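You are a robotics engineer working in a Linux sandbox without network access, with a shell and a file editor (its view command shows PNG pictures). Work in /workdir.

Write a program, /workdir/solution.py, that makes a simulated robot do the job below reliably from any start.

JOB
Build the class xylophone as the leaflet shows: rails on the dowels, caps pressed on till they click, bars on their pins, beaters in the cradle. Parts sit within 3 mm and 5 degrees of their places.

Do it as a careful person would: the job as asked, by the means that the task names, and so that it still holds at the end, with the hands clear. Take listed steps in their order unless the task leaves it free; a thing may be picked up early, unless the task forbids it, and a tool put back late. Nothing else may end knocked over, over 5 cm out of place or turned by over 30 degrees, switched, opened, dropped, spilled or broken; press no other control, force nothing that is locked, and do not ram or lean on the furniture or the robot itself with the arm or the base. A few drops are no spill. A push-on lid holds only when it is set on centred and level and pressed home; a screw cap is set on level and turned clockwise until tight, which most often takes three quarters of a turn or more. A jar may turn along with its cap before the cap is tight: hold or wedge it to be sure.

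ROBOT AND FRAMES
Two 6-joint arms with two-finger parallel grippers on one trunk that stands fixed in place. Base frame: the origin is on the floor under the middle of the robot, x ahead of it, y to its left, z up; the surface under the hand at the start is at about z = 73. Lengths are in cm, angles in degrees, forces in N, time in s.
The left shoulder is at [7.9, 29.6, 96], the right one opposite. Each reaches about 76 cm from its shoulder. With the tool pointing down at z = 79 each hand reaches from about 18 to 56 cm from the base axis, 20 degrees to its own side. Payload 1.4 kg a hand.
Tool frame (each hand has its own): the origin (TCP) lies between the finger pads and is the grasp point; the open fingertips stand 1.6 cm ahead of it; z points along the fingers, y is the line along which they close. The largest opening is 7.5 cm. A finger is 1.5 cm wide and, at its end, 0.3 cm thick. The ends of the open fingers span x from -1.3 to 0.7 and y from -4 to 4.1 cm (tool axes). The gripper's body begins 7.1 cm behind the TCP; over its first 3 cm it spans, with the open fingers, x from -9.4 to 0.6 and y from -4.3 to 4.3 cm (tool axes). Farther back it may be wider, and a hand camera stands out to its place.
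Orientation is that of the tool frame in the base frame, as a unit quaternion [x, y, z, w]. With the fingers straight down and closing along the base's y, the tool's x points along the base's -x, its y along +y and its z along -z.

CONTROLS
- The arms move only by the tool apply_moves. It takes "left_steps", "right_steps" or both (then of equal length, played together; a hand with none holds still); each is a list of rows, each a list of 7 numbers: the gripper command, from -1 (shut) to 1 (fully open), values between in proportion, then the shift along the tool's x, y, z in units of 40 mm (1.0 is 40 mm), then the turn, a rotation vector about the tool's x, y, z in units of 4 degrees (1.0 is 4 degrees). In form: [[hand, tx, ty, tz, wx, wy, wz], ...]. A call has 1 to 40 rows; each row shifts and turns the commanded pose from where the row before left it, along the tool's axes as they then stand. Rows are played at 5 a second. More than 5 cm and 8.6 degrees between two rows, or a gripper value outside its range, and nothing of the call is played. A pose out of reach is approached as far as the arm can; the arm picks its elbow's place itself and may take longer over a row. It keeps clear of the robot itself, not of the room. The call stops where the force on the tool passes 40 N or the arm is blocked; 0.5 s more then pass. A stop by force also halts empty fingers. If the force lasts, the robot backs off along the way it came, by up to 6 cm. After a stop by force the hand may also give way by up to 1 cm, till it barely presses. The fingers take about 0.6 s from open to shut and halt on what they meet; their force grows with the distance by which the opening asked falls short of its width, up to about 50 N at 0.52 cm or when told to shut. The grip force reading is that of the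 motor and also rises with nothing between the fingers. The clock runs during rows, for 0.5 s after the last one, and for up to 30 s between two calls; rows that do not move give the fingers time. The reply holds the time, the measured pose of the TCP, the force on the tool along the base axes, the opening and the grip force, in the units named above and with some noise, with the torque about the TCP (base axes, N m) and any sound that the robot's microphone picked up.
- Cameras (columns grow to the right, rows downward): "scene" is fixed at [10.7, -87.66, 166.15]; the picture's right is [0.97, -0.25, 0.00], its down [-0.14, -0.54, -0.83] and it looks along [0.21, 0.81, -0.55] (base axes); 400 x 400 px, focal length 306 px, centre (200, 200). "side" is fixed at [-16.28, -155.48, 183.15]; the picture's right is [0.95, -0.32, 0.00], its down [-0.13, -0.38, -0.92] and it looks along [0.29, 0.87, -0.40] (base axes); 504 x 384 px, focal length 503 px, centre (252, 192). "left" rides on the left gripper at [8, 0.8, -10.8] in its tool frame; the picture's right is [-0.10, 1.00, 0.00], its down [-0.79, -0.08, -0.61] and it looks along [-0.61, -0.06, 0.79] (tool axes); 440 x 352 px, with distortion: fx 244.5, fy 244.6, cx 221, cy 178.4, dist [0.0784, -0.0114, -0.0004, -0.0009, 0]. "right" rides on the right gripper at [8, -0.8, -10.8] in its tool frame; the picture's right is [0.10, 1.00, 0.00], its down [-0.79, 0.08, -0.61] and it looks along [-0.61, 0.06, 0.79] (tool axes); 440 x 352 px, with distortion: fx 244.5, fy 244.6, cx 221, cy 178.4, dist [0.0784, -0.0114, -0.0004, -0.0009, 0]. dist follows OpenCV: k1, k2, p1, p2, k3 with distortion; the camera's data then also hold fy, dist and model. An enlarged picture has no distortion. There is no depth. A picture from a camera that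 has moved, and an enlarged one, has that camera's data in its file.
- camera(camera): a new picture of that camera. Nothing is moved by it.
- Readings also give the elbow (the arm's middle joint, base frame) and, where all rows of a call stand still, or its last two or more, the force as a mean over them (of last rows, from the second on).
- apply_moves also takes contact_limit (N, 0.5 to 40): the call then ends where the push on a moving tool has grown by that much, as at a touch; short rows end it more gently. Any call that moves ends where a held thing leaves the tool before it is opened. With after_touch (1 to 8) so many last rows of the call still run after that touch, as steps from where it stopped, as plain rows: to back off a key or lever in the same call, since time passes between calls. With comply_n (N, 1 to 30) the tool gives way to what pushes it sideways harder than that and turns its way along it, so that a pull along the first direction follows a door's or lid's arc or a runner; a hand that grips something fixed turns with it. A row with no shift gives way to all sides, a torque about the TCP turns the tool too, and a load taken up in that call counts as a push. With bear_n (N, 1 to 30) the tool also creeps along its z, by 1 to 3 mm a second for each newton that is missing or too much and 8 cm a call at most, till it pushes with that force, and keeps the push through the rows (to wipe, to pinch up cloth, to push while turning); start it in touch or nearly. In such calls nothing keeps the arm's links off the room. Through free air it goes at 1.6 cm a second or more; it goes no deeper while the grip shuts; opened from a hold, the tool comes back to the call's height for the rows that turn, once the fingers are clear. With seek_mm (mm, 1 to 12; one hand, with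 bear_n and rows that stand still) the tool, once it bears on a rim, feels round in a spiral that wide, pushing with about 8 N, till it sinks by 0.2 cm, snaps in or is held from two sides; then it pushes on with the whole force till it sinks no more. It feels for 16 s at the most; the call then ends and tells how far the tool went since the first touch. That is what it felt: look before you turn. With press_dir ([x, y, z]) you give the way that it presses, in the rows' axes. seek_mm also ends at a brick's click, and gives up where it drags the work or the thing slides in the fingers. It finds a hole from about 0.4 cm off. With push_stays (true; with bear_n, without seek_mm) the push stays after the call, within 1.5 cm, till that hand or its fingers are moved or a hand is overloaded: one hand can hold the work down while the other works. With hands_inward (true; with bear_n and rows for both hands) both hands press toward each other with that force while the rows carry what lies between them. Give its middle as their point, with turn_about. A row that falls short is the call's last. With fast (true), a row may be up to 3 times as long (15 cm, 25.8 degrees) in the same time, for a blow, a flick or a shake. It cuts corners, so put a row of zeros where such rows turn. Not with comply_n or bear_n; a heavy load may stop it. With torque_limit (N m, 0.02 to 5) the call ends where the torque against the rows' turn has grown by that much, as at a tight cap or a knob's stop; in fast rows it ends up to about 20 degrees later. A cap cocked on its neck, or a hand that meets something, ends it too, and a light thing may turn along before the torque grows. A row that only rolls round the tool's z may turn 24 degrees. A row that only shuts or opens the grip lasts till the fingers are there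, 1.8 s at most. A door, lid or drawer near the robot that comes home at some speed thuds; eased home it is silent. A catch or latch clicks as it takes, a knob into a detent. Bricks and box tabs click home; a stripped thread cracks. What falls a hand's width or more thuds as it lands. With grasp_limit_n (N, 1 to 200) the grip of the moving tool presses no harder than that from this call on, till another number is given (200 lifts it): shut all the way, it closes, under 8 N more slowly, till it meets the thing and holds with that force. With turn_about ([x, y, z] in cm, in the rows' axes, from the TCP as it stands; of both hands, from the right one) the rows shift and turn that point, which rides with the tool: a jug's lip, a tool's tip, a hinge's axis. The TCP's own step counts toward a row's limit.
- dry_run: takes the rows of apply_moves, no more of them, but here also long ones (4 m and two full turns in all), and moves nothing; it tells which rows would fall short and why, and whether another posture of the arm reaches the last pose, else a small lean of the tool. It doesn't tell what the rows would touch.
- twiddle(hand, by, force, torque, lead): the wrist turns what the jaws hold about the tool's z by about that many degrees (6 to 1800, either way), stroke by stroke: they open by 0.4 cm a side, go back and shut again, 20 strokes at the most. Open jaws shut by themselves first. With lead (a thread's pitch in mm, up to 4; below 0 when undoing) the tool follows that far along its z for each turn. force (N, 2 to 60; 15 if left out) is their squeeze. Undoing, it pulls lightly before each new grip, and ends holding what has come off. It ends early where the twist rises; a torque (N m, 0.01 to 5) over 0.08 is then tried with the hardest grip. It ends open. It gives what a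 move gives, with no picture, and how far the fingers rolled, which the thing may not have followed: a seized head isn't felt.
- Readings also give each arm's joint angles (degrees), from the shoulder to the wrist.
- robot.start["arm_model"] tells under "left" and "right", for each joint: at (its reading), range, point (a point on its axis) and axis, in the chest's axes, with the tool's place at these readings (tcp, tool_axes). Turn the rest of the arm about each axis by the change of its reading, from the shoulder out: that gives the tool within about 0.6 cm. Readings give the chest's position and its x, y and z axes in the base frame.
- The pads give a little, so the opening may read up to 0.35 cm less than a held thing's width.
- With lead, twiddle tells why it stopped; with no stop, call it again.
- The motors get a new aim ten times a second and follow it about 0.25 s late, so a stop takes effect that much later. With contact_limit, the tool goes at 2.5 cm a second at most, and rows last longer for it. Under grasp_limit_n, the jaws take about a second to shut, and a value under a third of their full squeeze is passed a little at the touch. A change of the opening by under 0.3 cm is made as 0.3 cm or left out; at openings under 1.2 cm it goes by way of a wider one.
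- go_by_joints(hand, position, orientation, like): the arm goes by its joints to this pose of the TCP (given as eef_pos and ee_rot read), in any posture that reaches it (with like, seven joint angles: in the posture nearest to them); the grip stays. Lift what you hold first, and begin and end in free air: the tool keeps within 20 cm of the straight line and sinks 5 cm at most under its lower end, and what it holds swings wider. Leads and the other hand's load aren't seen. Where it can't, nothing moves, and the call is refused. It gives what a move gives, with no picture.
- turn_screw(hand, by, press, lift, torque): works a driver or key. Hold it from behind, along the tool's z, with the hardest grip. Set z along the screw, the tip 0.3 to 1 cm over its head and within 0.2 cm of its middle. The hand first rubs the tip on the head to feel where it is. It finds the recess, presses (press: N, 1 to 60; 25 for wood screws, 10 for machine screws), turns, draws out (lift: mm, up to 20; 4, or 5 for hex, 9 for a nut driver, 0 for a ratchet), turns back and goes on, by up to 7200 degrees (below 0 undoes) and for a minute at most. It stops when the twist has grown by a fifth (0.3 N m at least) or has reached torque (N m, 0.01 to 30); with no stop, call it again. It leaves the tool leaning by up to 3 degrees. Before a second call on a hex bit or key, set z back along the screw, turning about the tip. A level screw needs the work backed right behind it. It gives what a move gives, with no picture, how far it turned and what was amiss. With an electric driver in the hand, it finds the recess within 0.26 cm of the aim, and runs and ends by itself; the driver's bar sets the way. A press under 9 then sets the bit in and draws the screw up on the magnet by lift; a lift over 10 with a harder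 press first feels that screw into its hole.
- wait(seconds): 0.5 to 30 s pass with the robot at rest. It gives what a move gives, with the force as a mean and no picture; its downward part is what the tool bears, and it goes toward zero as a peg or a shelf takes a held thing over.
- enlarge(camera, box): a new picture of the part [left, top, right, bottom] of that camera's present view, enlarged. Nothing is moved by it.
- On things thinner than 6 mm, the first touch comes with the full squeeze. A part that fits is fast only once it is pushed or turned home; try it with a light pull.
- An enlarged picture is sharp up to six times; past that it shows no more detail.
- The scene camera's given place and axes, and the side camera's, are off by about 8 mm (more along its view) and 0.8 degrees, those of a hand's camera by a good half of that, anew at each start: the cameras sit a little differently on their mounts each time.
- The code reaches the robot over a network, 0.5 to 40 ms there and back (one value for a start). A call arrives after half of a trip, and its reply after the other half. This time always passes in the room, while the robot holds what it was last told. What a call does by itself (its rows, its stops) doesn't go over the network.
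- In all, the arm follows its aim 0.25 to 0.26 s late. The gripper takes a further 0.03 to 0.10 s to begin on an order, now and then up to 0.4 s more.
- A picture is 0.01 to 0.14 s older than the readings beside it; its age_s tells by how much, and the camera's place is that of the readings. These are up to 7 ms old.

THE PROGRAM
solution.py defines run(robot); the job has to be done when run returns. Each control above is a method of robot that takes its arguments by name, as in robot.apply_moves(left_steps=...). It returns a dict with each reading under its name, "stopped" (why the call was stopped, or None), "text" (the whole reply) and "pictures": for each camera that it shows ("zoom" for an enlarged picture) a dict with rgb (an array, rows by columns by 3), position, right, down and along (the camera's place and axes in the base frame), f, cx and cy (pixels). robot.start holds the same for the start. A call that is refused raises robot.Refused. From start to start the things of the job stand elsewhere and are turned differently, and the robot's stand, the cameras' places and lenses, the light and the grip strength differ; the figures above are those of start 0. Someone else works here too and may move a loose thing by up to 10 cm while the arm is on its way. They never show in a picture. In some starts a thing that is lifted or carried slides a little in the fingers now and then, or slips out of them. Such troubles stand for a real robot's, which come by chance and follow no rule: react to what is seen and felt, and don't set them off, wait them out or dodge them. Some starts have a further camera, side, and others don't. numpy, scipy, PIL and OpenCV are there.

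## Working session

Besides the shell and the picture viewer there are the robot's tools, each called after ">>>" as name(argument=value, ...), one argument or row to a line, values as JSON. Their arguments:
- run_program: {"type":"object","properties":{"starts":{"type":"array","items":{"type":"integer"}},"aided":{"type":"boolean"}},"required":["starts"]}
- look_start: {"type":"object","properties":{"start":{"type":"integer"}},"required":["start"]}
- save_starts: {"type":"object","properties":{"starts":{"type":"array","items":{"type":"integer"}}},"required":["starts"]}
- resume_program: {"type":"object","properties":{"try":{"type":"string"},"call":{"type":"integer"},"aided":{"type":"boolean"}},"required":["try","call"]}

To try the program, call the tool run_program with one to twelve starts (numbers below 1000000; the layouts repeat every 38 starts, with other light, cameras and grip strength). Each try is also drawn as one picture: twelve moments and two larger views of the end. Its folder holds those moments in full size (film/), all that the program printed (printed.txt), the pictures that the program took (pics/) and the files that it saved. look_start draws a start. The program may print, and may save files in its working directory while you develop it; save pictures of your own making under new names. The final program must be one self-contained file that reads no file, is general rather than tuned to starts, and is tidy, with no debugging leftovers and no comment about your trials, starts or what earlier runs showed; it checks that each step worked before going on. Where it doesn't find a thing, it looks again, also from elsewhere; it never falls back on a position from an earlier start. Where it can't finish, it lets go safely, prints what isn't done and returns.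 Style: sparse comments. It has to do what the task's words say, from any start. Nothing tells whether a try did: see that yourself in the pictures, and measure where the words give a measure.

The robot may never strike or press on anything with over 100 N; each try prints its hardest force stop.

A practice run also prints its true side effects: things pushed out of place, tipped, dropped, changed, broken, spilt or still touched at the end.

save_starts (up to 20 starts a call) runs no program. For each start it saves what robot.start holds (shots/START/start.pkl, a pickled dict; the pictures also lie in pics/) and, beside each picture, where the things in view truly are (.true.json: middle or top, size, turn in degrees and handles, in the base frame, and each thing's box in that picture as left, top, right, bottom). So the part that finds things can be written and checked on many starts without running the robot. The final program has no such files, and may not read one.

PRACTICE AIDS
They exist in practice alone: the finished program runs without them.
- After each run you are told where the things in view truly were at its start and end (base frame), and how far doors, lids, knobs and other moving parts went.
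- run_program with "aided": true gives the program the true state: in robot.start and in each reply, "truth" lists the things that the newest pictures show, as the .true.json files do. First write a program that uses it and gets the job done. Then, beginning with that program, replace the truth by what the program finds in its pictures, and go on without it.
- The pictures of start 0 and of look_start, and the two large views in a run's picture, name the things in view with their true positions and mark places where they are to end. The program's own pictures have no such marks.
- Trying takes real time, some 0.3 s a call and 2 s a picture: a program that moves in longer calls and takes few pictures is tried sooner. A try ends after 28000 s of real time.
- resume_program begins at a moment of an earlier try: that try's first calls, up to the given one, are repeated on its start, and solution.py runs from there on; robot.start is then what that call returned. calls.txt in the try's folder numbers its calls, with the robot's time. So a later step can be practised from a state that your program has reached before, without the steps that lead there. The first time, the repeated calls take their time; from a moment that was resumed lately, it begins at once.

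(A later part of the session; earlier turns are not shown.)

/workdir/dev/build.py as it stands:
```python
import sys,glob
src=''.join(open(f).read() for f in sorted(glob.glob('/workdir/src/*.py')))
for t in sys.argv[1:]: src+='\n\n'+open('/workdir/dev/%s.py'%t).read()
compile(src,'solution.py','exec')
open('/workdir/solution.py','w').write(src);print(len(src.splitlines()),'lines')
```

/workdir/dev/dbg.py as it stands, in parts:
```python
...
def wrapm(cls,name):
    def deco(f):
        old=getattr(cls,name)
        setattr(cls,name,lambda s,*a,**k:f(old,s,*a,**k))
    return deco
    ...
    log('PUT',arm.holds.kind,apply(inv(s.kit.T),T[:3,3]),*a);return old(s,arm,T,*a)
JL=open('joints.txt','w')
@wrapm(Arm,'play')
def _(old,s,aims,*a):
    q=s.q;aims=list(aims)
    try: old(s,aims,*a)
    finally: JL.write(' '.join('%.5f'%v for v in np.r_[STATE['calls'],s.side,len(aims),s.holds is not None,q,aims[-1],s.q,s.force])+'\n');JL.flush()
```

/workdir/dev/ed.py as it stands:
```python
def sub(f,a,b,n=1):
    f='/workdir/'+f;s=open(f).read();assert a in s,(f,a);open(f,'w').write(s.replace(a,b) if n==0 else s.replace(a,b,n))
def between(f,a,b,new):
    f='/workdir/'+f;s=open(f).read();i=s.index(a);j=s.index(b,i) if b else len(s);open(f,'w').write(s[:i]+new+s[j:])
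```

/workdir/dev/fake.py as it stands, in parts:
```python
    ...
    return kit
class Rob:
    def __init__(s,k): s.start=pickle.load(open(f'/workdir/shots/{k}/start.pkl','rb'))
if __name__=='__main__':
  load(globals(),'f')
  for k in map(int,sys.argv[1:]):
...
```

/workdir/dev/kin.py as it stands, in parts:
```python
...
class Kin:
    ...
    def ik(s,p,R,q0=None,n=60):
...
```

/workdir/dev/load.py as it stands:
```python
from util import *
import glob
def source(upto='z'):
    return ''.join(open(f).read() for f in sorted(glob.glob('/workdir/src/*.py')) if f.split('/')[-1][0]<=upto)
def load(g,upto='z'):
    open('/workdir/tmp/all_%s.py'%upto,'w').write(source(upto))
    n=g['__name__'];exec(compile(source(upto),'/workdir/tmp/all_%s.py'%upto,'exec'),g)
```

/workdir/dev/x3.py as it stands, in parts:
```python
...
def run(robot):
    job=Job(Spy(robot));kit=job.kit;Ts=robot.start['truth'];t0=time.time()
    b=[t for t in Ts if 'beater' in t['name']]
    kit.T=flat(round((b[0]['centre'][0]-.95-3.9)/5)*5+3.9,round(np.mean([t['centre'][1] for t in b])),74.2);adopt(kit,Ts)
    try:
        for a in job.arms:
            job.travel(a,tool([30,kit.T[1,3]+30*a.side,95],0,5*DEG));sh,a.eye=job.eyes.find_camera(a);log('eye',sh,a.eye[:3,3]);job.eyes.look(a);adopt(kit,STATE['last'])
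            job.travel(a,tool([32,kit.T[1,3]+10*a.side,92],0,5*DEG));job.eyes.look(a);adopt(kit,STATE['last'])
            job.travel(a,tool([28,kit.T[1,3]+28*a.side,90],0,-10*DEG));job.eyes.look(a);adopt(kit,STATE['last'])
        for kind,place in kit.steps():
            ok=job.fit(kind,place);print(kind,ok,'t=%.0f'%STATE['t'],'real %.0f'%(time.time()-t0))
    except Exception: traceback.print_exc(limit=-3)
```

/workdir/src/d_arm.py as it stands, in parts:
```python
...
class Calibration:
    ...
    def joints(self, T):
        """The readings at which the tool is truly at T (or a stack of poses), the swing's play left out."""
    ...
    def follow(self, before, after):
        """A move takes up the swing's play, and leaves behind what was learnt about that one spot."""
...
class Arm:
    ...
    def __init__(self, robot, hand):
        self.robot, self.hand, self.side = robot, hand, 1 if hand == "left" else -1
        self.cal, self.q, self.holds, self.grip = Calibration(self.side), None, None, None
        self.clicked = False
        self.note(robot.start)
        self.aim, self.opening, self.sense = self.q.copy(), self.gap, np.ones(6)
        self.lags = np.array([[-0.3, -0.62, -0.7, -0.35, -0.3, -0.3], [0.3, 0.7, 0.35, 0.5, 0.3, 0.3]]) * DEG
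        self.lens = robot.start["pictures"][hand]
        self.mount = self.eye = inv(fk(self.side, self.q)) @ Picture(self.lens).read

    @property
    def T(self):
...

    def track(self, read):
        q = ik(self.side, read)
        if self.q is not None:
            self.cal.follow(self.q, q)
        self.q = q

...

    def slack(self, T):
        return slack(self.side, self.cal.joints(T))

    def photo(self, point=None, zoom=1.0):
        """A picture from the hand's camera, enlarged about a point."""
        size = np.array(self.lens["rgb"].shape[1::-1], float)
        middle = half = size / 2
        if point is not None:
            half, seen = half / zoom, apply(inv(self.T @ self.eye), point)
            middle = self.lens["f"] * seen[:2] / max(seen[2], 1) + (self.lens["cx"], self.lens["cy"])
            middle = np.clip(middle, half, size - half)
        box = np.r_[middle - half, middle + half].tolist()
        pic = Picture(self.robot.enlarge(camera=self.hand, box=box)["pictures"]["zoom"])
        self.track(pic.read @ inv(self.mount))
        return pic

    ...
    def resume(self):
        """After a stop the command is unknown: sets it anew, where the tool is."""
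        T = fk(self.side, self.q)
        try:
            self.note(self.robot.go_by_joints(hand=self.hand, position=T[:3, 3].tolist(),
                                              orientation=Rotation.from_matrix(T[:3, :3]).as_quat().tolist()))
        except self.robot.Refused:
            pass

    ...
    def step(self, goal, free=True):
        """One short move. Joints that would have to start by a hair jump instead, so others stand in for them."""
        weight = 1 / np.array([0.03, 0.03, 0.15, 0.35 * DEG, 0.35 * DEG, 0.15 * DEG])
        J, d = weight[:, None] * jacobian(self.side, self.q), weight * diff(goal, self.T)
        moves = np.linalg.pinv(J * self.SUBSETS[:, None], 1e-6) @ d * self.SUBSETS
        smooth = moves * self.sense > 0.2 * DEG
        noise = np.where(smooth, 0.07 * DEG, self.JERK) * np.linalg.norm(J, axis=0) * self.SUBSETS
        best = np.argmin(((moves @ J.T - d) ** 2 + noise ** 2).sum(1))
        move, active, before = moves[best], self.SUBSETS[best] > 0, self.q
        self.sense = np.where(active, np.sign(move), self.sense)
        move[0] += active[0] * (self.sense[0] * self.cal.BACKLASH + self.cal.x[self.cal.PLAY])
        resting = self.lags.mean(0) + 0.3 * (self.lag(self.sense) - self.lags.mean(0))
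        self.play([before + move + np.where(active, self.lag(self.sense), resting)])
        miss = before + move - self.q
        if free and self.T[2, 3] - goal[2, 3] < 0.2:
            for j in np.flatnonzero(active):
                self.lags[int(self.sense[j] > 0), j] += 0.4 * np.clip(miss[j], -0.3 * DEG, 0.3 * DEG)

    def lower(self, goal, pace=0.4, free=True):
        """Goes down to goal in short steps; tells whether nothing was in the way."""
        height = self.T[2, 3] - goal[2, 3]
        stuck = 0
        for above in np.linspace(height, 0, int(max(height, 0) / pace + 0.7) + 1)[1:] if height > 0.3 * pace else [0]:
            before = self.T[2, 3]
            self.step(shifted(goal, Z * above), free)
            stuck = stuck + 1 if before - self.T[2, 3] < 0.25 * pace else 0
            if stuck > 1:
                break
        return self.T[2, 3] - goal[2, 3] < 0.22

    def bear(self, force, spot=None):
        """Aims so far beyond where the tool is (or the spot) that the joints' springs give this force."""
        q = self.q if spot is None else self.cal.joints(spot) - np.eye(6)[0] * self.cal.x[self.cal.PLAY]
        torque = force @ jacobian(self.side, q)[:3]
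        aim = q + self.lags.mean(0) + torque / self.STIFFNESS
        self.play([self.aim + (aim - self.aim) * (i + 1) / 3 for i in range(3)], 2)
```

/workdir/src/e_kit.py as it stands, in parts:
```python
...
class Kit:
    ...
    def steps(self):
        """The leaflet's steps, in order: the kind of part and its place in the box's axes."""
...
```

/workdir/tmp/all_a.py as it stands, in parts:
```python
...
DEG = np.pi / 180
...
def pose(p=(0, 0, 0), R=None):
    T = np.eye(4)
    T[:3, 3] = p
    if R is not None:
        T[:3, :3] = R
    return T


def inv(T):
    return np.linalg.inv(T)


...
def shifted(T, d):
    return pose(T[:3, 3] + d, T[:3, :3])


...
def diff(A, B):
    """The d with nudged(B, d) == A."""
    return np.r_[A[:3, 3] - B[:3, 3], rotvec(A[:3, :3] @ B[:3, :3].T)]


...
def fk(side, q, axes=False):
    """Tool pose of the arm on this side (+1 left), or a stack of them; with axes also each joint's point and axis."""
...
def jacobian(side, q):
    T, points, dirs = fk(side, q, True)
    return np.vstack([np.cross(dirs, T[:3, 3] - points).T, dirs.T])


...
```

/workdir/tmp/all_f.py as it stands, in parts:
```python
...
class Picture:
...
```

View /workdir/tmp/m.png

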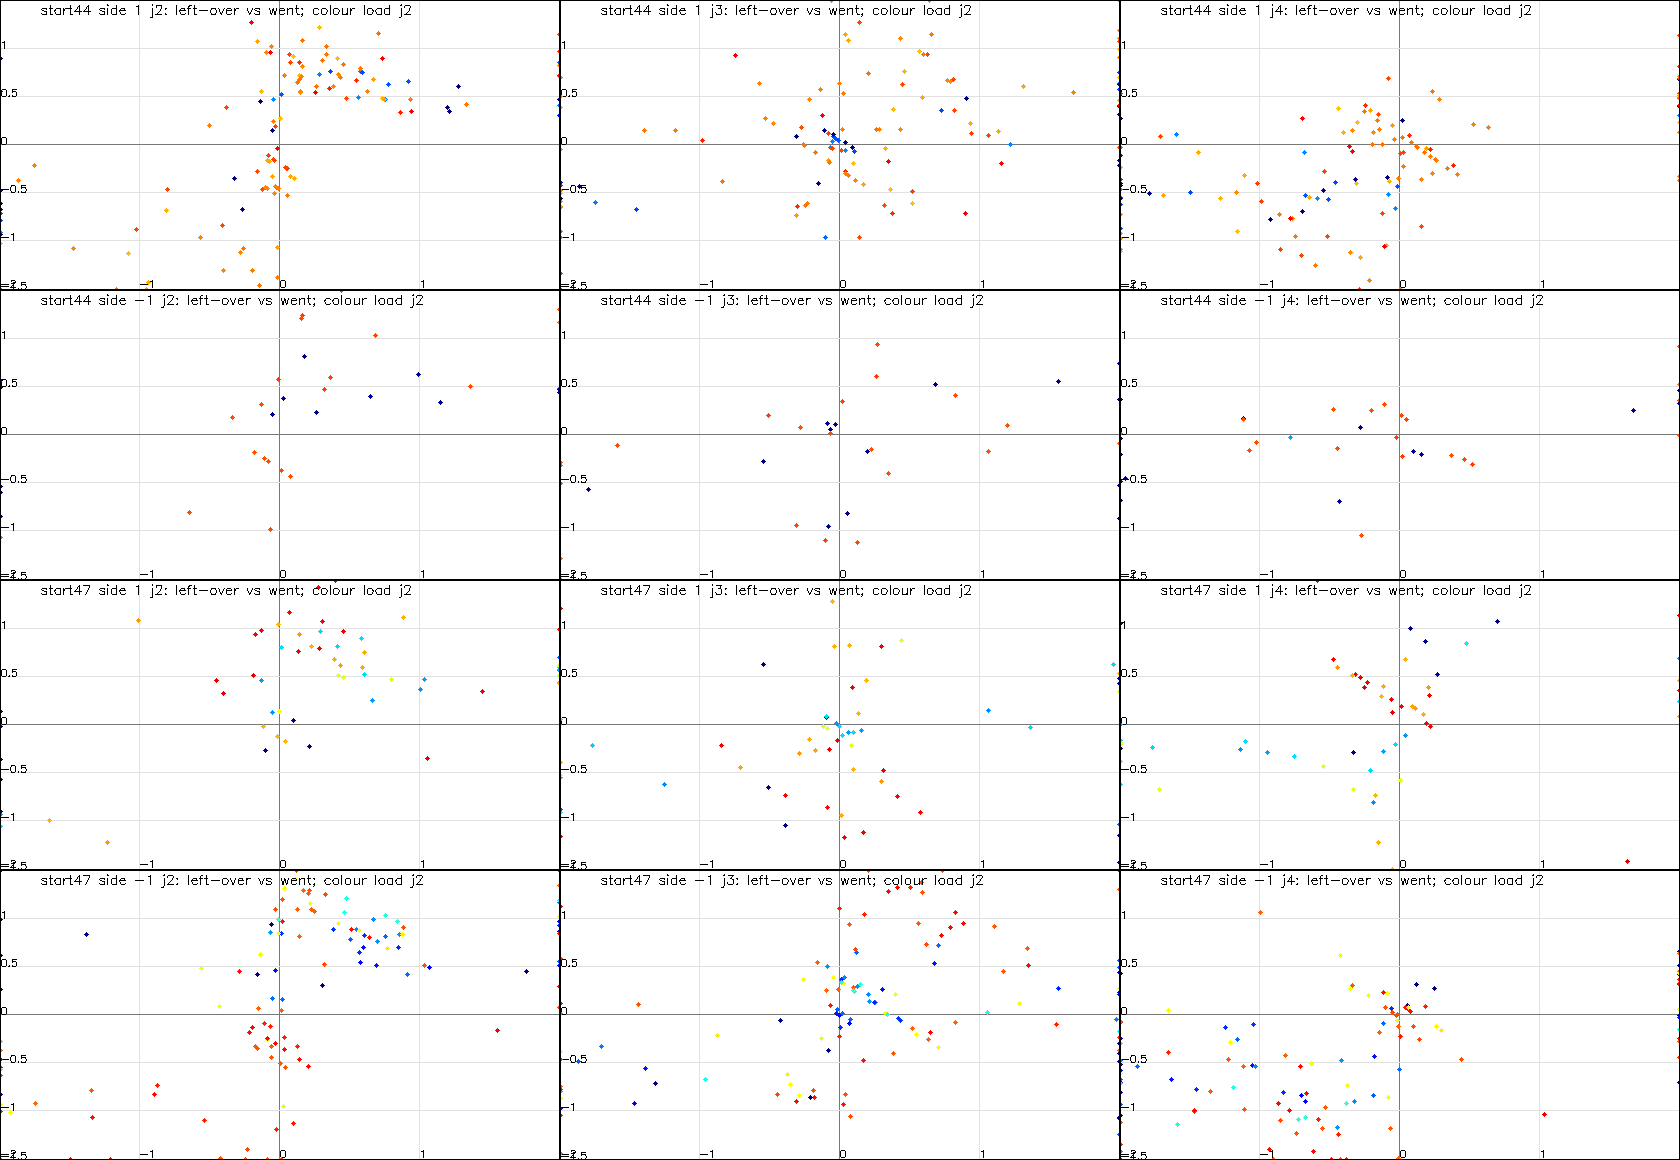

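```bash
cd /workdir; cat > dev/t27.py <<'E'
from load import *
load(globals(),'a')
np.set_printoptions(precision=3,suppress=True,linewidth=200)
import glob
for k in range(6):
    s=pickle.load(open(f'/workdir/shots/{k}/start.pkl','rb'))
    for h,side in (('left',1),('right',-1)):
        T=pose(s[h+'_eef_pos'],Rotation.from_quat(s[h+'_ee_rot']).as_matrix())
        p=s['pictures'][h]
        print(s[h+'_eef_pos'],s[h+'_ee_rot'],s[h+'_joint angles'],ik(side,T)/DEG,s[h+'_elbow'])
print({k:v for k,v in p.items() if k!='rgb'})
E
python3 dev/t27.py; ls runs/ runs/009*start0 2>/dev/null | head -40; cat dev/kin.py | head -40
```

```text
[32.17, 23.03, 102.34] [0.0, 1.0, -0.002, 0.004] [12.8, 9.4, 0.0, 84.4, 85.7, 89.9, 12.8] [-12.779   9.376  -5.561  85.688   0.122 -12.78 ] [12.22, 28.59, 122.01]
[25.61, -9.22, 99.97] [-0.002, 1.0, 0.004, -0.001] [40.7, 9.9, 0.0, 89.4, 80.5, 89.6, 40.4] [40.678  9.881 -0.628 80.536 -0.423 40.45 ] [10.92, -25.79, 122.01]
[27.25, 44.87, 96.23] [0.0, 1.0, 0.004, -0.004] [-29.8, 5.7, 0.0, 102.7, 71.8, 90.6, -29.8] [29.752  5.606 12.817 71.748 -0.625 29.751] [10.0, 32.29, 122.31]
[29.48, -15.55, 101.68] [-0.001, 1.0, 0.004, 0.001] [27.2, 9.4, 0.0, 86.0, 84.2, 89.6, 27.1] [27.223  9.419 -4.034 84.303 -0.355 27.11 ] [11.59, -27.08, 121.99]
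[35.05, 18.22, 96.52] [0.002, 1.0, -0.005, 0.003] [19.2, 17.6, 0.0, 87.5, 74.3, 89.5, 19.0] [-19.226  17.723  -2.663  74.428   0.429 -18.999] [15.49, 26.69, 121.21]
[31.04, -11.97, 96.48] [-0.002, 1.0, 0.004, 0.001] [31.3, 15.8, 0.0, 90.0, 73.9, 89.6, 31.1] [31.349 15.786 -0.013 73.89  -0.333 31.121] [13.81, -25.18, 121.4]
[30.44, 13.46, 98.54] [0.002, 1.0, -0.003, 0.0] [29.7, 13.1, 0.0, 88.8, 78.0, 89.8, 29.5] [-29.712  13.079  -1.26   78.011   0.299 -29.483] [12.92, 26.01, 121.7]
[30.82, -12.68, 96.55] [-0.002, 1.0, 0.006, 0.003] [30.5, 14.3, 0.0, 91.7, 73.4, 89.6, 30.2] [30.477 14.256  1.737 73.363 -0.419 30.25 ] [13.3, -25.71, 121.6]
[27.2, 3.3, 98.55] [0.003, 1.0, 0.001, 0.004] [46.4, 21.7, 0.0, 77.3, 80.7, 90.4, 46.2] [-46.418  21.728 -12.72   80.758  -0.41  -46.073] [14.11, 21.5, 120.51]
[34.21, -19.66, 96.48] [0.0, 1.0, 0.004, 0.002] [17.4, 15.1, 0.0, 90.9, 73.7, 89.6, 17.4] [17.413 15.05   0.909 73.685 -0.369 17.415] [14.39, -27.3, 121.5]
[29.6, 26.27, 101.27] [0.003, 1.0, 0.005, 0.002] [8.0, 2.5, 0.0, 94.6, 82.8, 90.6, 7.7] [-7.994  2.466  4.6   82.786 -0.599 -7.649] [9.1, 29.58, 122.42]
[26.75, -5.67, 96.43] [-0.003, 1.0, -0.001, 0.003] [44.3, 17.0, 0.0, 88.4, 74.4, 90.3, 44.0] [44.234 17.021 -1.539 74.351  0.321 43.89 ] [13.0, -23.18, 121.19]
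{'position': array([ 18.67,  -6.47, 107.21]), 'right': array([-0.101,  0.995, -0.003]), 'down': array([0.783, 0.082, 0.617]), 'along': array([ 0.614,  0.06 , -0.787]), 'f': 244.5, 'cx': 221.0, 'cy': 178.4, 'fy': 244.6, 'dist': array([ 0.078, -0.011, -0.   , -0.001,  0.   ]), 'model': 'radial', 'age_s': 0.036}
runs/:
003_start1
004_start0
005_start10
006_start10
007_start0
008_start39
008_start44
008_start47
009_start39
009_start44
009_start47
010_start44
011_start39
011_start44
011_start47
012_start44
012_start47
013_start44
013_start47
014_start44
014_start47
015_start44
015_start47
016_start44
016_start47
017_start44
017_start47
import numpy as np
from scipy.spatial.transform import Rotation as Rot
def rodr(v):
    return Rot.from_rotvec(v).as_matrix()
class Kin:
    def __init__(s, m, chest=(0,0,96)):
        keep=[i for i,a in enumerate(m['axis']) if np.linalg.norm(a)>0.5]
        s.keep=keep
        s.at=np.radians(np.array(m['at'])[keep]); s.lim=np.radians(np.array(m['range'])[keep])
        s.pt=np.array(m['point'])[keep]+chest; s.ax=np.array(m['axis'])[keep]; s.ax/=np.linalg.norm(s.ax,axis=1)[:,None]
        s.tcp=np.array(m['tcp'])+chest; s.R=np.array(m['tool_axes']).T
    def fk(s,q,full=False):
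        R=np.eye(3); t=np.zeros(3); P=[];A=[]
        for i in range(6):
            p=R@s.pt[i]+t; a=R@s.ax[i]; P.append(p);A.append(a)
            Q=rodr(a*(q[i]-s.at[i])); R=Q@R; t=Q@(t-p)+p
        if full: return R@s.tcp+t,R@s.R,np.array(P),np.array(A)
        return R@s.tcp+t,R@s.R
    def ik(s,p,R,q0=None,n=60):
        q=s.at.copy() if q0 is None else q0.copy()
        for k in range(n):
            p1,R1,P,A=s.fk(q,True)
            e=np.r_[p-p1,20*Rot.from_matrix(R@R1.T).as_rotvec()]
            if np.linalg.norm(e)<0.01: break
            J=np.vstack([np.cross(A,p1-P).T,20*A.T])
            d=np.linalg.solve(J.T@J+1.0*np.eye(6),J.T@e)
            d*=min(1,0.4/np.abs(d).max())
            q=np.clip(q+d,s.lim[:,0],s.lim[:,1])
        return q,np.linalg.norm(e)
if __name__=='__main__':
    import pickle
    np.set_printoptions(precision=2,suppress=True,linewidth=150)
    for st in (0,1):
      d=pickle.load(open(f'/workdir/shots/{st}/start.pkl','rb'))
      for h in ('left','right'):
        k=Kin(d['arm_model'][h])
        p,R,P,A=k.fk(np.radians([0,0,90,0,90,0]),True)
        print(h,p,'\n',R,'\n',np.c_[P,A])
```

```bash
cd /workdir/dev; python3 - <<'E'
from ed import *
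between('src/d_arm.py','    def track(self, read):','    def slack(self, T):','''    def track(self, q, read):
        """Refines joint angles by the tool's pose; both are read coarsely rounded."""
        weight = 1 / np.array([0.008] * 3 + [0.04 * DEG] * 3)
        J = weight[:, None] * jacobian(self.side, q)
        q = q + np.linalg.solve(J.T @ J + np.eye(6) / (0.04 * DEG) ** 2, J.T @ (weight * diff(read, fk(self.side, q))))
        if self.q is not None:
            self.cal.follow(self.q, q)
        self.q = q

    def note(self, reply):
        own = {key.split("_", 1)[1]: value for key, value in reply.items() if key.startswith(self.hand + "_")}
        q = (np.delete(own["joint angles"], 2) - (0, 0, 90, 0, 90, 0)) * (-self.side, 1, 1, 1, -1, -self.side) * DEG
        self.track(q, pose(own["eef_pos"], Rotation.from_quat(own["ee_rot"]).as_matrix()))
        self.gap, self.force = own["finger_gap"], np.array(own.get("mean force", own["ft_force"]))
        self.clicked |= any(sound in reply.get("heard", "") for sound in ("snap", "click"))

''')
sub('src/d_arm.py','self.track(pic.read @ inv(self.mount))','self.track(self.q, pic.read @ inv(self.mount))')
sub('src/d_arm.py','''@ Picture(self.lens).read
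''','''@ Picture(self.lens).read
        self.resume()
''')
sub('src/d_arm.py','"""After a stop the command is unknown: sets it anew, where the tool is."""','"""At the start and after a stop the command is unknown: sets it anew, where the tool is."""')
between('dev/dbg.py',"JL=open('joints.txt'",None,'''JL=open('joints.txt','w')
@wrapm(Arm,'note')
def _(old,s,r):
    q=s.q;old(s,r);h=s.hand+'_'
    if q is not None: JL.write(' '.join('%.5f'%v for v in np.r_[STATE['calls'],s.side,r['time'],s.holds is not None,q,s.aim,s.q,r[h+'ft_force'],r[h+'moment'],r[h+'joint angles'],r[h+'eef_pos'],r[h+'ee_rot']])+'\\n');JL.flush()
''')
sub('dev/fake.py',"class Rob:\n","class Rob:\n    Refused=Exception\n    def go_by_joints(s,**k): raise Exception\n")
sub('dev/x3.py',"        for kind,place in kit.steps():","        for kind,place in list(kit.steps())[:4]:")
E
cd ..; python3 dev/build.py dbg x3
```

```text
1250 lines
```

>>> run_program(
  starts=[44,47],
  aided=true,
)

```text
start 44: the program ran to its end; ended at 59 s after 53 calls; force stops 0; side effects: none; picture: runs/018_start44/film.png
truly, at the start (base frame, cm): pinned felt rail middle [25.3, 4.0, 75.7], turned -90.0 degrees; pinned felt rail middle [29.3, 4.0, 75.7], turned -90.0 degrees; red note bar middle [46.7, -21.6, 74.7], turned -90.0 degrees; orange note bar middle [46.7, 34.5, 74.7], turned -90.0 degrees; yellow note bar middle [46.7, -31.4, 74.7], turned -90.0 degrees; green note bar middle [46.7, 24.7, 74.7], turned -90.0 degrees; teal note bar middle [46.7, -16.7, 74.7], turned -90.0 degrees; blue note bar middle [46.7, 39.4, 74.7], turned -90.0 degrees; purple note bar middle [46.7, -26.5, 74.7], turned -90.0 degrees; pink note bar middle [46.7, 29.6, 74.7], turned -90.0 degrees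; xylophone beater middle [44.9, 44.2, 76.1], turned 91.0 degrees; xylophone beater middle [44.8, -36.2, 76.1], turned 91.0 degrees; black dowel cap middle [24.0, 29.8, 75.0], turned 171.0 degrees; black dowel cap middle [29.7, 26.1, 75.0], turned 5.0 degrees; black dowel cap middle [23.4, -16.3, 75.0], turned 7.0 degrees; black dowel cap middle [33.6, -30.4, 75.0], turned 11.0 degrees
truly, at the end (base frame, cm): pinned felt rail middle [25.3, 4.0, 75.7], turned -90.0 degrees; pinned felt rail middle [48.2, 3.8, 79.7], turned -90.0 degrees; red note bar middle [46.7, -21.6, 74.7], turned -90.0 degrees; orange note bar middle [46.7, 34.5, 74.7], turned -90.0 degrees; yellow note bar middle [46.7, -31.4, 74.7], turned -90.0 degrees; green note bar middle [46.7, 24.7, 74.7], turned -90.0 degrees; teal note bar middle [46.7, -16.7, 74.7], turned -90.0 degrees; blue note bar middle [46.7, 39.4, 74.7], turned -90.0 degrees; purple note bar middle [46.7, -26.5, 74.7], turned -90.0 degrees; pink note bar middle [46.7, 29.6, 74.7], turned -90.0 degrees; xylophone beater middle [44.9, 44.2, 76.1], turned 91.0 degrees; xylophone beater middle [44.8, -36.2, 76.1], turned 91.0 degrees; black dowel cap middle [24.0, 29.8, 75.0], turned 171.0 degrees; black dowel cap middle [29.7, 26.1, 75.0], turned 5.0 degrees; black dowel cap middle [33.6, -30.4, 75.0], turned 11.0 degrees; xylophone sound box middle [43.9, 4.0, 77.3], turned -90.0 degrees
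Traceback (most recent call last):
  File "solution.py", line 1184, in <lambda>
    setattr(cls,name,lambda s,*a,**k:f(old,s,*a,**k))
                                     ~^^^^^^^^^^^^^^
  File "solution.py", line 1219, in _
    T=part.T@m.grip;log('PICK',part.kind,m.arm.hand,'at',part.T[:3,3],'pitch %.0f yaw %.0f cost %.1f open %.1f'%(np.arcsin(-T[2,0])/DEG,np.arctan2(-T[0,1],T[1,1])/DEG,m.cost,m.opening),'to',m.target[:3,3]);return old(s,part,m)
                                                                                                                                                                                                                     ~~~^^^^^^^^^^
  File "solution.py", line 1059, in pick
    raise Trouble(f"the fingers don't get down around the {part.name}")
<run_path>.Trouble: the fingers don't get down around the rail

start 47: the program ran to its end; ended at 31 s after 27 calls; force stops 0; side effects: none; picture: runs/018_start47/film.png
truly, at the start (base frame, cm): pinned felt rail middle [30.3, -6.0, 75.7], turned -90.0 degrees; pinned felt rail middle [34.3, -6.0, 75.7], turned -90.0 degrees; red note bar middle [51.7, -31.6, 74.7], turned -90.0 degrees; orange note bar middle [51.7, 24.5, 74.7], turned -90.0 degrees; yellow note bar middle [51.7, -41.4, 74.7], turned -90.0 degrees; green note bar middle [51.7, 14.7, 74.7], turned -90.0 degrees; teal note bar middle [51.7, -26.7, 74.7], turned -90.0 degrees; blue note bar middle [51.7, 29.4, 74.7], turned -90.0 degrees; purple note bar middle [51.7, -36.5, 74.7], turned -90.0 degrees; pink note bar middle [51.7, 19.6, 74.7], turned -90.0 degrees; xylophone beater middle [49.9, 34.2, 76.1], turned 91.0 degrees; xylophone beater middle [49.8, -46.2, 76.1], turned 91.0 degrees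; black dowel cap middle [41.6, 29.9, 75.0], turned -52.0 degrees; black dowel cap middle [42.4, 20.0, 75.0], turned -72.0 degrees; black dowel cap middle [40.4, -34.6, 75.0], turned -43.0 degrees; black dowel cap middle [35.0, -41.8, 75.0], turned 180.0 degrees
truly, at the end (base frame, cm): pinned felt rail middle [30.3, -6.0, 75.7], turned -90.0 degrees; pinned felt rail middle [34.3, -6.0, 75.7], turned -90.0 degrees; red note bar middle [51.7, -31.6, 74.7], turned -90.0 degrees; orange note bar middle [51.7, 24.5, 74.7], turned -90.0 degrees; yellow note bar middle [51.7, -41.4, 74.7], turned -90.0 degrees; green note bar middle [51.7, 14.7, 74.7], turned -90.0 degrees; teal note bar middle [51.7, -26.7, 74.7], turned -90.0 degrees; blue note bar middle [51.7, 29.4, 74.7], turned -90.0 degrees; purple note bar middle [51.7, -36.5, 74.7], turned -90.0 degrees; pink note bar middle [51.7, 19.6, 74.7], turned -90.0 degrees; xylophone beater middle [49.9, 34.2, 76.1], turned 91.0 degrees; xylophone beater middle [49.8, -46.2, 76.1], turned 91.0 degrees; black dowel cap middle [41.6, 29.9, 75.0], turned -52.0 degrees; black dowel cap middle [42.4, 20.0, 75.0], turned -72.0 degrees; black dowel cap middle [40.4, -34.6, 75.0], turned -43.0 degrees; black dowel cap middle [35.0, -41.8, 75.0], turned 180.0 degrees
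Traceback (most recent call last):
  File "solution.py", line 1184, in <lambda>
    setattr(cls,name,lambda s,*a,**k:f(old,s,*a,**k))
                                     ~^^^^^^^^^^^^^^
  File "solution.py", line 1219, in _
    T=part.T@m.grip;log('PICK',part.kind,m.arm.hand,'at',part.T[:3,3],'pitch %.0f yaw %.0f cost %.1f open %.1f'%(np.arcsin(-T[2,0])/DEG,np.arctan2(-T[0,1],T[1,1])/DEG,m.cost,m.opening),'to',m.target[:3,3]);return old(s,part,m)
                                                                                                                                                                                                                     ~~~^^^^^^^^^^
  File "solution.py", line 1059, in pick
    raise Trouble(f"the fingers don't get down around the {part.name}")
<run_path>.Trouble: the fingers don't get down around the rail
```

```bash
cd /workdir; cut -c1-200 runs/018_start47/log.txt; sed -n 10,100p runs/018_start44/log.txt | cut -c1-200
cat > dev/t28.py <<'E'
from load import *
load(globals(),'a')
np.set_printoptions(precision=2,suppress=True,linewidth=200)
K=np.array([80,80,80,20,20,20.])
for run in sys.argv[1:]:
    D=np.loadtxt('/workdir/runs/%s/joints.txt'%run)
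    for d in D:
        side=d[1];q0,aim,q,F,M,ja=d[4:10],d[10:16],d[16:22],d[22:25],d[25:28],d[28:35]
        tau=jacobian(side,q).T@np.r_[F/100,M]
        qr=(np.delete(ja,2)-(0,0,90,0,90,0))*(-side,1,1,1,-1,-side)
        print('%3d %2d'%(d[0],side),'aim-q',(aim-q)/DEG,'sum',(aim-q+tau/K)/DEG,'q-read',q/DEG-qr)
E
python3 dev/t28.py 018_start47
```

```text
[5 6] eye 0.9098712446351931 [  7.62   1.19 -10.49]
[6 6]   reg l OK 0.89/162 [0.03 0.16 0.13] [-0.53 -0.46 -1.24] sd [0.07 0.11 0.1 ]
[8 9]   reg l OK 0.79/241 [ 0.16 -0.02  0.15] [0.71 0.04 0.03] sd [0.05 0.07 0.07]
[10 11]   reg l OK 0.76/73 [ 0.15 -0.   -0.02] [-0.08 -0.14  0.2 ] sd [0.07 0.08 0.08]
[13 17] eye 0.8367514356029533 [  8.2   -0.5  -10.87]
[14 17]   reg r OK 0.91/182 [ 0.08 -0.41  0.33] [-0.38 -1.6   6.4 ] sd [0.07 0.07 0.08]
[16 19]   reg r OK 0.83/250 [ 1.2   0.38 -0.08] [-1.48 -0.58  0.2 ] sd [0.05 0.06 0.06]
[18 22]   reg r OK 0.92/102 [ 0.1  -0.01 -0.02] [-0.26  0.1   0.33] sd [0.06 0.07 0.07]
[18 22] PICK rail right at [34.3 -6.  74.2] pitch 20 yaw 0 cost 0.8 open 4.6 to [57.16 -6.   78.2 ]
[19 23]   fingers 4.59 -> 4.60
[22 26]   reg r OK 0.95/382 [-0.13 -0.29  0.09] [-0.98 -0.23 -0.19] sd [0.03 0.04 0.03]
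[22 26]   see lying rail 0.82/531 [ 0.04 -0.05 -0.05] [ 0.32 -0.25  0.3 ] box [-14.56  -0.05  -0.05] truth-est [-0.04  0.06  0.01] yaw -90/-89.7 tilt 0
[24 28]      step z 78.93 [-0.36  0.24  0.21] [5.99 3.53 0.88] F [2. 1. 1.] | aim [ 3.59  1.06 -0.02 -1.67  8.02  2.09] went [-0.19  0.4   0.09 -1.12 -0.04 -0.03]
[25 29]      step z 78.65 [-0.26  0.3   0.33] [6.17 3.31 0.84] F [-0.  0.  2.] | aim [ 3.78  1.37 -0.02 -1.22  8.11  2.07] went [-0.02  0.48  0.2  -0.96 -0.03  0.05]
[26 30]      step z 78.24 [-0.29  0.28  0.32] [6.15 3.32 0.87] F [3. 1. 2.] | aim [ 3.81  1.57 -0.02 -1.1   8.17  2.  ] went [ 0.07  0.62  0.34 -0.94  0.   -0.03]
[27 31]      step z 77.84 [-0.25  0.3   0.31] [6.16 3.33 0.87] F [-0. -0.  2.] | aim [ 3.75  1.58 -0.02 -1.2   8.18  2.05] went [-0.03  0.75  0.13 -0.88 -0.   -0.01]
[19 24]   fingers 4.59 -> 4.60
[23 30]   reg l OK 0.90/291 [-0.04  0.18  0.01] [ 0.12  0.06 -0.07] sd [0.03 0.06 0.04]
[23 30]   see lying rail 0.75/515 [-0.01  0.02 -0.03] [-0.11 -0.28 -0.02] box [-14.61   0.02  -0.03] truth-est [ 0.02 -0.03 -0.  ] yaw -90/-90.0 tilt 0
[25 33]      step z 78.87 [-0.03 -0.04  0.18] [ 0.03 -0.01 -0.  ] F [1. 0. 1.] | aim [-0.09  0.24  1.3  -1.81 -0.09 -0.09] went [ 0.02 -0.02  0.64 -0.95  0.07 -0.04]
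[26 34]      step z 78.16 [ 0.    0.03 -0.14] [ 0.47  0.18 -0.02] F [-0.  2.  2.] | aim [-0.09  1.67  0.06 -1.15 -0.44 -0.09] went [-0.02  1.25  0.01 -0.82 -0.2   0.04]
[27 35]      step z 77.90 [ 0.07 -0.01 -0.  ] [ 0.45  0.11 -0.02] F [0. 1. 2.] | aim [-0.09  0.97  0.06 -0.76 -0.07 -0.09] went [-0.01  0.44  0.01 -0.52 -0.04 -0.  ]
[28 35]      step z 77.52 [-0.14  0.07  0.01] [0.01 0.04 0.01] F [ 1. -1.  2.] | aim [-0.09  0.15  1.46 -1.86  0.43 -0.09] went [ 0.01 -0.04  1.21 -1.5   0.28 -0.06]
[30 35]   reg l OK 0.95/292 [-0.01  0.06 -0.02] [0.14 0.08 0.01] sd [0.02 0.04 0.03]
[30 35]   see lying rail 0.74/476 [ 0.05 -0.   -0.03] [ 0.12 -0.09  0.04] box [-14.55   0.02  -0.06] truth-est [-0.04 -0.02  0.03] yaw -90/-90.0 tilt 0
[31 37]   fingers 0.00 -> 3.40
[32 39] PUT rail [4.24 0.   4.  ] False
[35 44]   reg l OK 0.96/275 [0.16 0.01 0.02] [-0.03 -0.08 -0.04] sd [0.03 0.04 0.04]
[35 44]   see held rail 0.86/776 [-0.03 -0.    0.03] [-0.13  0.47 -0.04] box [ 4.22 -0.07  8.56] truth-est [ 0.07 -0.03 -0.1 ] yaw -90/-90.2 tilt 0
[37 47]      step z 82.20 [-0.07  0.12 -0.02] [ 0.57  0.31 -0.05] F [-7.  4.  0.] | aim [-0.09  0.99  0.   -1.   -0.41 -0.09] went [-0.01  0.52 -0.07 -0.33 -0.4   0.  ]
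[38 47]      step z 81.85 [-0.    0.01  0.03] [ 0.15  0.04 -0.08] F [ 3. -1.  1.] | aim [-0.09  0.15  1.22 -1.58  0.5  -0.09] went [-0.   -0.11  0.98 -1.31  0.25 -0.  ]
[39 48]      step z 81.65 [ 0.07 -0.07  0.21] [-0.1  -0.12 -0.1 ] F [ 1. -1.  2.] | aim [-0.09  1.03  0.   -0.65  0.06 -0.09] went [ 0.01  0.09  0.29 -0.64  0.14  0.01]
[40 49]   fingers 3.99 -> 4.01
[43 51]   reg l OK 0.90/261 [-0.02 -0.02 -0.08] [ 0.08  0.04 -0.02] sd [0.02 0.04 0.03]
[43 51]   see lying rail 0.87/938 [ 0.03 -0.15  0.08] [ 0.    0.03 -0.13] box [ 4.27 -0.15  4.08] truth-est [ 0.03 -0.05 -0.12] yaw -90/-90.1 tilt 0
[43 51] PICK rail left at [48.17  3.85 78.28] pitch 15 yaw -0 cost 0.4 open 4.6 to [52.16  4.   78.2 ]
[44 52]   fingers 4.59 -> 4.62
[47 54]   reg l OK 0.89/263 [-0.03 -0.07 -0.07] [-0.01  0.06 -0.07] sd [0.03 0.04 0.03]
[47 54]   see lying rail 0.89/979 [ 0.01  0.02 -0.  ] [-0.04 -0.42 -0.02] box [ 4.27 -0.13  4.08] truth-est [ 0.04 -0.07 -0.11] yaw -90/-90.1 tilt 0
[49 56]      step z 83.43 [0.06 0.03 0.32] [-0.16 -0.12  0.03] F [-1.  1.  0.] | aim [ 0.09  1.    0.   -0.55  0.45 -0.09] went [-0.06  0.04  0.02 -0.12  0.04 -0.03]
[50 57]      step z 83.08 [ 0.16 -0.03  0.34] [-0.23 -0.2  -0.07] F [-6.  3.  1.] | aim [ 0.09  1.38  0.   -0.68  0.4  -0.09] went [-0.01  0.38  0.13 -0.63  0.05  0.1 ]
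[51 58]      step z 82.81 [ 0.12 -0.02  0.42] [-0.15  0.05  0.23] F [-1.  2.  1.] | aim [ 0.09  1.28  0.   -0.05  0.37 -0.43] went [-0.07  0.36 -0.03 -0.02 -0.02 -0.31]
[52 59]      step z 82.08 [-0.09  0.1   0.05] [-0.18  0.05  0.07] F [ 2. -1.  0.] | aim [ 0.09  0.15  2.18 -2.36  0.41  0.5 ] went [ 0.01 -0.11  1.95 -1.87  0.06  0.16]
[53 60]      step z 81.98 [ 0.1  -0.1   0.31] [-0.73 -0.32 -0.02] F [-2.  0.  1.] | aim [ 0.09  1.11 -0.03 -1.01  0.42  0.1 ] went [ 0.08  0.11  0.08 -0.79  0.32 -0.  ]
  1  1 aim-q [-0.    0.01 -0.02 -0.01  0.   -0.  ] sum [ 0.29 -0.03 -0.1  -0.19 -0.59  0.09] q-read [0.   0.02 0.03 0.04 0.03 0.01]
  2 -1 aim-q [-0.02 -0.01  0.01  0.01  0.01 -0.01] sum [-0.29  0.01  0.09  0.27  0.6  -0.18] q-read [-0.03  0.02  0.04  0.02  0.18 -0.07]
  3 -1 aim-q [-0.25  0.95 -0.98 -0.52 -0.34 -0.37] sum [-0.14  1.09 -0.05  2.57 -0.52 -0.25] q-read [-0.07  0.02  0.04 -0.03  0.08 -0.05]
  4  1 aim-q [ 0.52 -0.92  0.49 -0.25 -0.22  0.84] sum [ 0.27 -1.28 -0.48 -2.27  0.63  0.5 ] q-read [ 0.   -0.   -0.03  0.01  0.03  0.05]
  7  1 aim-q [-0.34  0.68 -1.03  0.8  -0.6  -0.56] sum [-0.26  1.19  0.3   4.54 -0.83  0.08] q-read [-0.03  0.01 -0.08 -0.05  0.01  0.05]
  9  1 aim-q [ 0.51 -0.64  0.46  0.48  0.56  0.51] sum [ 0.25 -0.88 -0.38 -1.69  1.36  0.  ] q-read [ 0.04  0.03  0.01 -0.05 -0.01  0.02]
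 11  1 aim-q [ 0.42  0.    0.   -0.55 -0.13  0.62] sum [0.37 0.39 1.2  2.47 0.25 0.43] q-read [ 0.02 -0.03  0.05  0.02 -0.01  0.03]
 12 -1 aim-q [ 0.    0.37 -0.71  0.62 -1.26 -0.55] sum [-0.13  0.68  0.12  2.34 -0.93 -0.43] q-read [ 0.44  0.03  0.01 -0.   -1.34  0.28]
 15 -1 aim-q [ 0.78  0.97 -0.81 -0.16  2.36  0.55] sum [ 0.69  1.11 -0.27  1.51  2.68  0.16] q-read [-0.95  0.01 -0.    0.01  2.7  -0.56]
 17 -1 aim-q [ 0.88  1.31 -0.24  0.6   1.22  0.22] sum [ 0.82  1.13 -0.31  1.04  1.5   0.28] q-read [-0.85 -0.06  0.04  0.08  2.76 -0.52]
 19 -1 aim-q [ 0.87  1.11 -0.17  0.44  1.24  0.2 ] sum [ 0.99  0.94 -0.07  1.27  0.96  0.44] q-read [-0.73 -0.05 -0.03  0.04  2.74 -0.5 ]
 20 -1 aim-q [ 4.06  1.13 -0.05 -1.29  8.92  2.44] sum [4.1  1.11 0.36 0.11 8.73 2.17] q-read [-3.73 -0.17  0.19  0.27  8.88 -2.01]
 23 -1 aim-q [ 3.44  0.99 -0.21 -0.59  7.75  1.96] sum [ 3.19  0.51 -0.46 -0.37  8.04  1.72] q-read [-3.24 -0.08  0.19  0.18  7.62 -1.69]
 24 -1 aim-q [ 3.77  0.66 -0.11 -0.54  8.05  2.12] sum [ 3.75  0.16 -0.92 -1.97  7.91  2.3 ] q-read [-3.43 -0.17  0.18  0.15  7.98 -1.82]
 25 -1 aim-q [ 3.8   0.89 -0.22 -0.26  8.14  2.02] sum [ 3.81  0.44 -0.5  -0.26  7.84  2.11] q-read [-3.46 -0.09  0.18  0.19  7.95 -1.77]
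 26 -1 aim-q [ 3.74  0.94 -0.36 -0.15  8.17  2.04] sum [ 3.66  0.24 -1.48 -2.21  8.06  2.16] q-read [-3.49 -0.16  0.22  0.25  7.95 -1.8 ]
 27 -1 aim-q [ 3.79  0.83 -0.15 -0.32  8.18  2.06] sum [ 3.82  0.43 -0.34 -0.18  8.    2.03] q-read [-3.42 -0.11  0.15  0.17  7.95 -1.81]
```

```bash
cd /workdir/dev; python3 - <<'E'
from ed import *
sub('src/d_arm.py',"* (-self.side, 1, 1, 1, -1, -self.side) * DEG","* np.where((0, 1, 1, 1, 0, 0), 1, -self.side) * DEG")
between('src/d_arm.py','    def lower(self','    def bear','''    def lower(self, goal, pace=0.4, free=True):
        """Goes down to goal in short steps; tells whether nothing was in the way."""
        stuck = 0
        for _ in range(25):
            height = self.T[2, 3] - goal[2, 3]
            self.step(shifted(goal, Z * height * (1 - 1 / max(round(height / pace), 1))), free)
            left = self.T[2, 3] - goal[2, 3]
            stuck = stuck + 1 if height - left < 0.08 else 0
            if left < 0.15 or stuck > 1 + free:
                return left < 0.3
        return False

''')
sub('src/d_arm.py',"        if free and self.T[2, 3] - goal[2, 3] < 0.2:","        if free:")
sub('dev/x3.py',"list(kit.steps())[:4]","kit.steps()")
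E
cd ..; python3 dev/build.py dbg x3
```

```text
1250 lines
```

>>> run_program(
  starts=[44,47],
  aided=true,
)

```text
start 44: the program ran to its end; ended at 459 s after 476 calls; force stops 0; side effects: none; picture: runs/019_start44/film.png
truly, at the start (base frame, cm): pinned felt rail middle [25.3, 4.0, 75.7], turned -90.0 degrees; pinned felt rail middle [29.3, 4.0, 75.7], turned -90.0 degrees; red note bar middle [46.7, -21.6, 74.7], turned -90.0 degrees; orange note bar middle [46.7, 34.5, 74.7], turned -90.0 degrees; yellow note bar middle [46.7, -31.4, 74.7], turned -90.0 degrees; green note bar middle [46.7, 24.7, 74.7], turned -90.0 degrees; teal note bar middle [46.7, -16.7, 74.7], turned -90.0 degrees; blue note bar middle [46.7, 39.4, 74.7], turned -90.0 degrees; purple note bar middle [46.7, -26.5, 74.7], turned -90.0 degrees; pink note bar middle [46.7, 29.6, 74.7], turned -90.0 degrees; xylophone beater middle [44.9, 44.2, 76.1], turned 91.0 degrees; xylophone beater middle [44.8, -36.2, 76.1], turned 91.0 degrees; black dowel cap middle [24.0, 29.8, 75.0], turned 171.0 degrees; black dowel cap middle [29.7, 26.1, 75.0], turned 5.0 degrees; black dowel cap middle [23.4, -16.3, 75.0], turned 7.0 degrees; black dowel cap middle [33.6, -30.4, 75.0], turned 11.0 degrees
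truly, at the end (base frame, cm): pinned felt rail middle [44.0, 4.0, 79.7], turned -87.0 degrees; pinned felt rail middle [52.0, 4.0, 79.7], turned -94.0 degrees; red note bar middle [48.1, 15.4, 80.2], turned 90.0 degrees; orange note bar middle [48.2, 12.0, 80.2], turned -90.0 degrees; yellow note bar middle [46.7, -31.4, 74.7], turned -90.0 degrees; green note bar middle [46.7, 24.7, 74.7], turned -90.0 degrees; teal note bar middle [46.7, -16.7, 74.7], turned -90.0 degrees; blue note bar middle [46.7, 39.4, 74.7], turned -90.0 degrees; purple note bar middle [46.7, -26.5, 74.7], turned -90.0 degrees; pink note bar middle [46.7, 29.6, 74.7], turned -90.0 degrees; xylophone beater middle [44.9, 44.2, 76.1], turned 91.0 degrees; xylophone beater middle [44.8, -36.2, 76.1], turned 91.0 degrees; black dowel cap middle [45.0, -11.7, 80.2], turned -120.0 degrees; black dowel cap middle [53.1, 19.7, 80.2], turned 0.0 degrees; xylophone sound box middle [43.9, 4.0, 77.3], turned -90.0 degrees; xylophone work board middle [39.6, 4.0, 74.8], turned -90.0 degrees
rail True t=79 real 64
rail True t=118 real 96
cap True t=173 real 149
cap True t=227 real 200
cap True t=279 real 248
cap True t=326 real 297
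red True t=413 real 377
orange True t=459 real 424
Traceback (most recent call last):
  File "solution.py", line 1249, in run
    ok=job.fit(kind,place);print(kind,ok,'t=%.0f'%STATE['t'],'real %.0f'%(time.time()-t0))
  File "solution.py", line 1143, in fit
    move, part = min((m for m in moves if m[0]), key=lambda m: m[0].cost)
                 ~~~^^^^^^^^^^^^^^^^^^^^^^^^^^^^^^^^^^^^^^^^^^^^^^^^^^^^^
ValueError: min() iterable argument is empty

start 47: the program ran to its end; ended at 667 s after 684 calls; force stops 0; side effects: none; picture: runs/019_start47/film.png
truly, at the start (base frame, cm): pinned felt rail middle [30.3, -6.0, 75.7], turned -90.0 degrees; pinned felt rail middle [34.3, -6.0, 75.7], turned -90.0 degrees; red note bar middle [51.7, -31.6, 74.7], turned -90.0 degrees; orange note bar middle [51.7, 24.5, 74.7], turned -90.0 degrees; yellow note bar middle [51.7, -41.4, 74.7], turned -90.0 degrees; green note bar middle [51.7, 14.7, 74.7], turned -90.0 degrees; teal note bar middle [51.7, -26.7, 74.7], turned -90.0 degrees; blue note bar middle [51.7, 29.4, 74.7], turned -90.0 degrees; purple note bar middle [51.7, -36.5, 74.7], turned -90.0 degrees; pink note bar middle [51.7, 19.6, 74.7], turned -90.0 degrees; xylophone beater middle [49.9, 34.2, 76.1], turned 91.0 degrees; xylophone beater middle [49.8, -46.2, 76.1], turned 91.0 degrees; black dowel cap middle [41.6, 29.9, 75.0], turned -52.0 degrees; black dowel cap middle [42.4, 20.0, 75.0], turned -72.0 degrees; black dowel cap middle [40.4, -34.6, 75.0], turned -43.0 degrees; black dowel cap middle [35.0, -41.8, 75.0], turned 180.0 degrees
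truly, at the end (base frame, cm): pinned felt rail middle [49.0, -5.9, 79.7], turned -87.0 degrees; pinned felt rail middle [57.0, -5.9, 79.7], turned -94.0 degrees; red note bar middle [53.1, 5.4, 80.2], turned -90.0 degrees; orange note bar middle [53.1, 2.2, 80.2], turned -90.0 degrees; yellow note bar middle [53.1, -1.1, 80.2], turned -90.0 degrees; green note bar middle [53.2, -4.2, 80.2], turned -90.0 degrees; teal note bar middle [53.1, -7.4, 80.2], turned -90.0 degrees; blue note bar middle [53.1, -10.6, 80.2], turned -90.0 degrees; purple note bar middle [53.1, -13.8, 80.2], turned -90.0 degrees; pink note bar middle [53.0, -17.1, 80.2], turned 90.0 degrees; xylophone beater middle [49.9, 34.2, 76.1], turned 91.0 degrees; xylophone beater middle [49.8, -46.2, 76.1], turned 91.0 degrees; black dowel cap middle [48.1, 9.7, 80.2], turned 0.0 degrees; black dowel cap middle [58.1, 9.7, 80.2], turned -150.0 degrees; black dowel cap middle [56.1, -21.7, 80.2], turned 0.0 degrees; black dowel cap middle [50.0, -21.7, 80.2], turned 90.0 degrees
rail True t=54 real 43
rail True t=84 real 67
cap True t=126 real 104
cap True t=171 real 142
cap True t=218 real 193
cap True t=270 real 248
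red True t=305 real 281
orange True t=340 real 313
yellow True t=379 real 355
green True t=454 real 418
teal True t=487 real 449
blue True t=551 real 499
purple True t=583 real 529
pink True t=654 real 581
Traceback (most recent call last):
  File "solution.py", line 1184, in <lambda>
    setattr(cls,name,lambda s,*a,**k:f(old,s,*a,**k))
                                     ~^^^^^^^^^^^^^^
  File "solution.py", line 1219, in _
    T=part.T@m.grip;log('PICK',part.kind,m.arm.hand,'at',part.T[:3,3],'pitch %.0f yaw %.0f cost %.1f open %.1f'%(np.arcsin(-T[2,0])/DEG,np.arctan2(-T[0,1],T[1,1])/DEG,m.cost,m.opening),'to',m.target[:3,3]);return old(s,part,m)
                                                                                                                                                                                                                     ~~~^^^^^^^^^^
  File "solution.py", line 1061, in pick
    raise Trouble(f"the {part.name} isn't between the fingers")
<run_path>.Trouble: the beater isn't between the fingers
```

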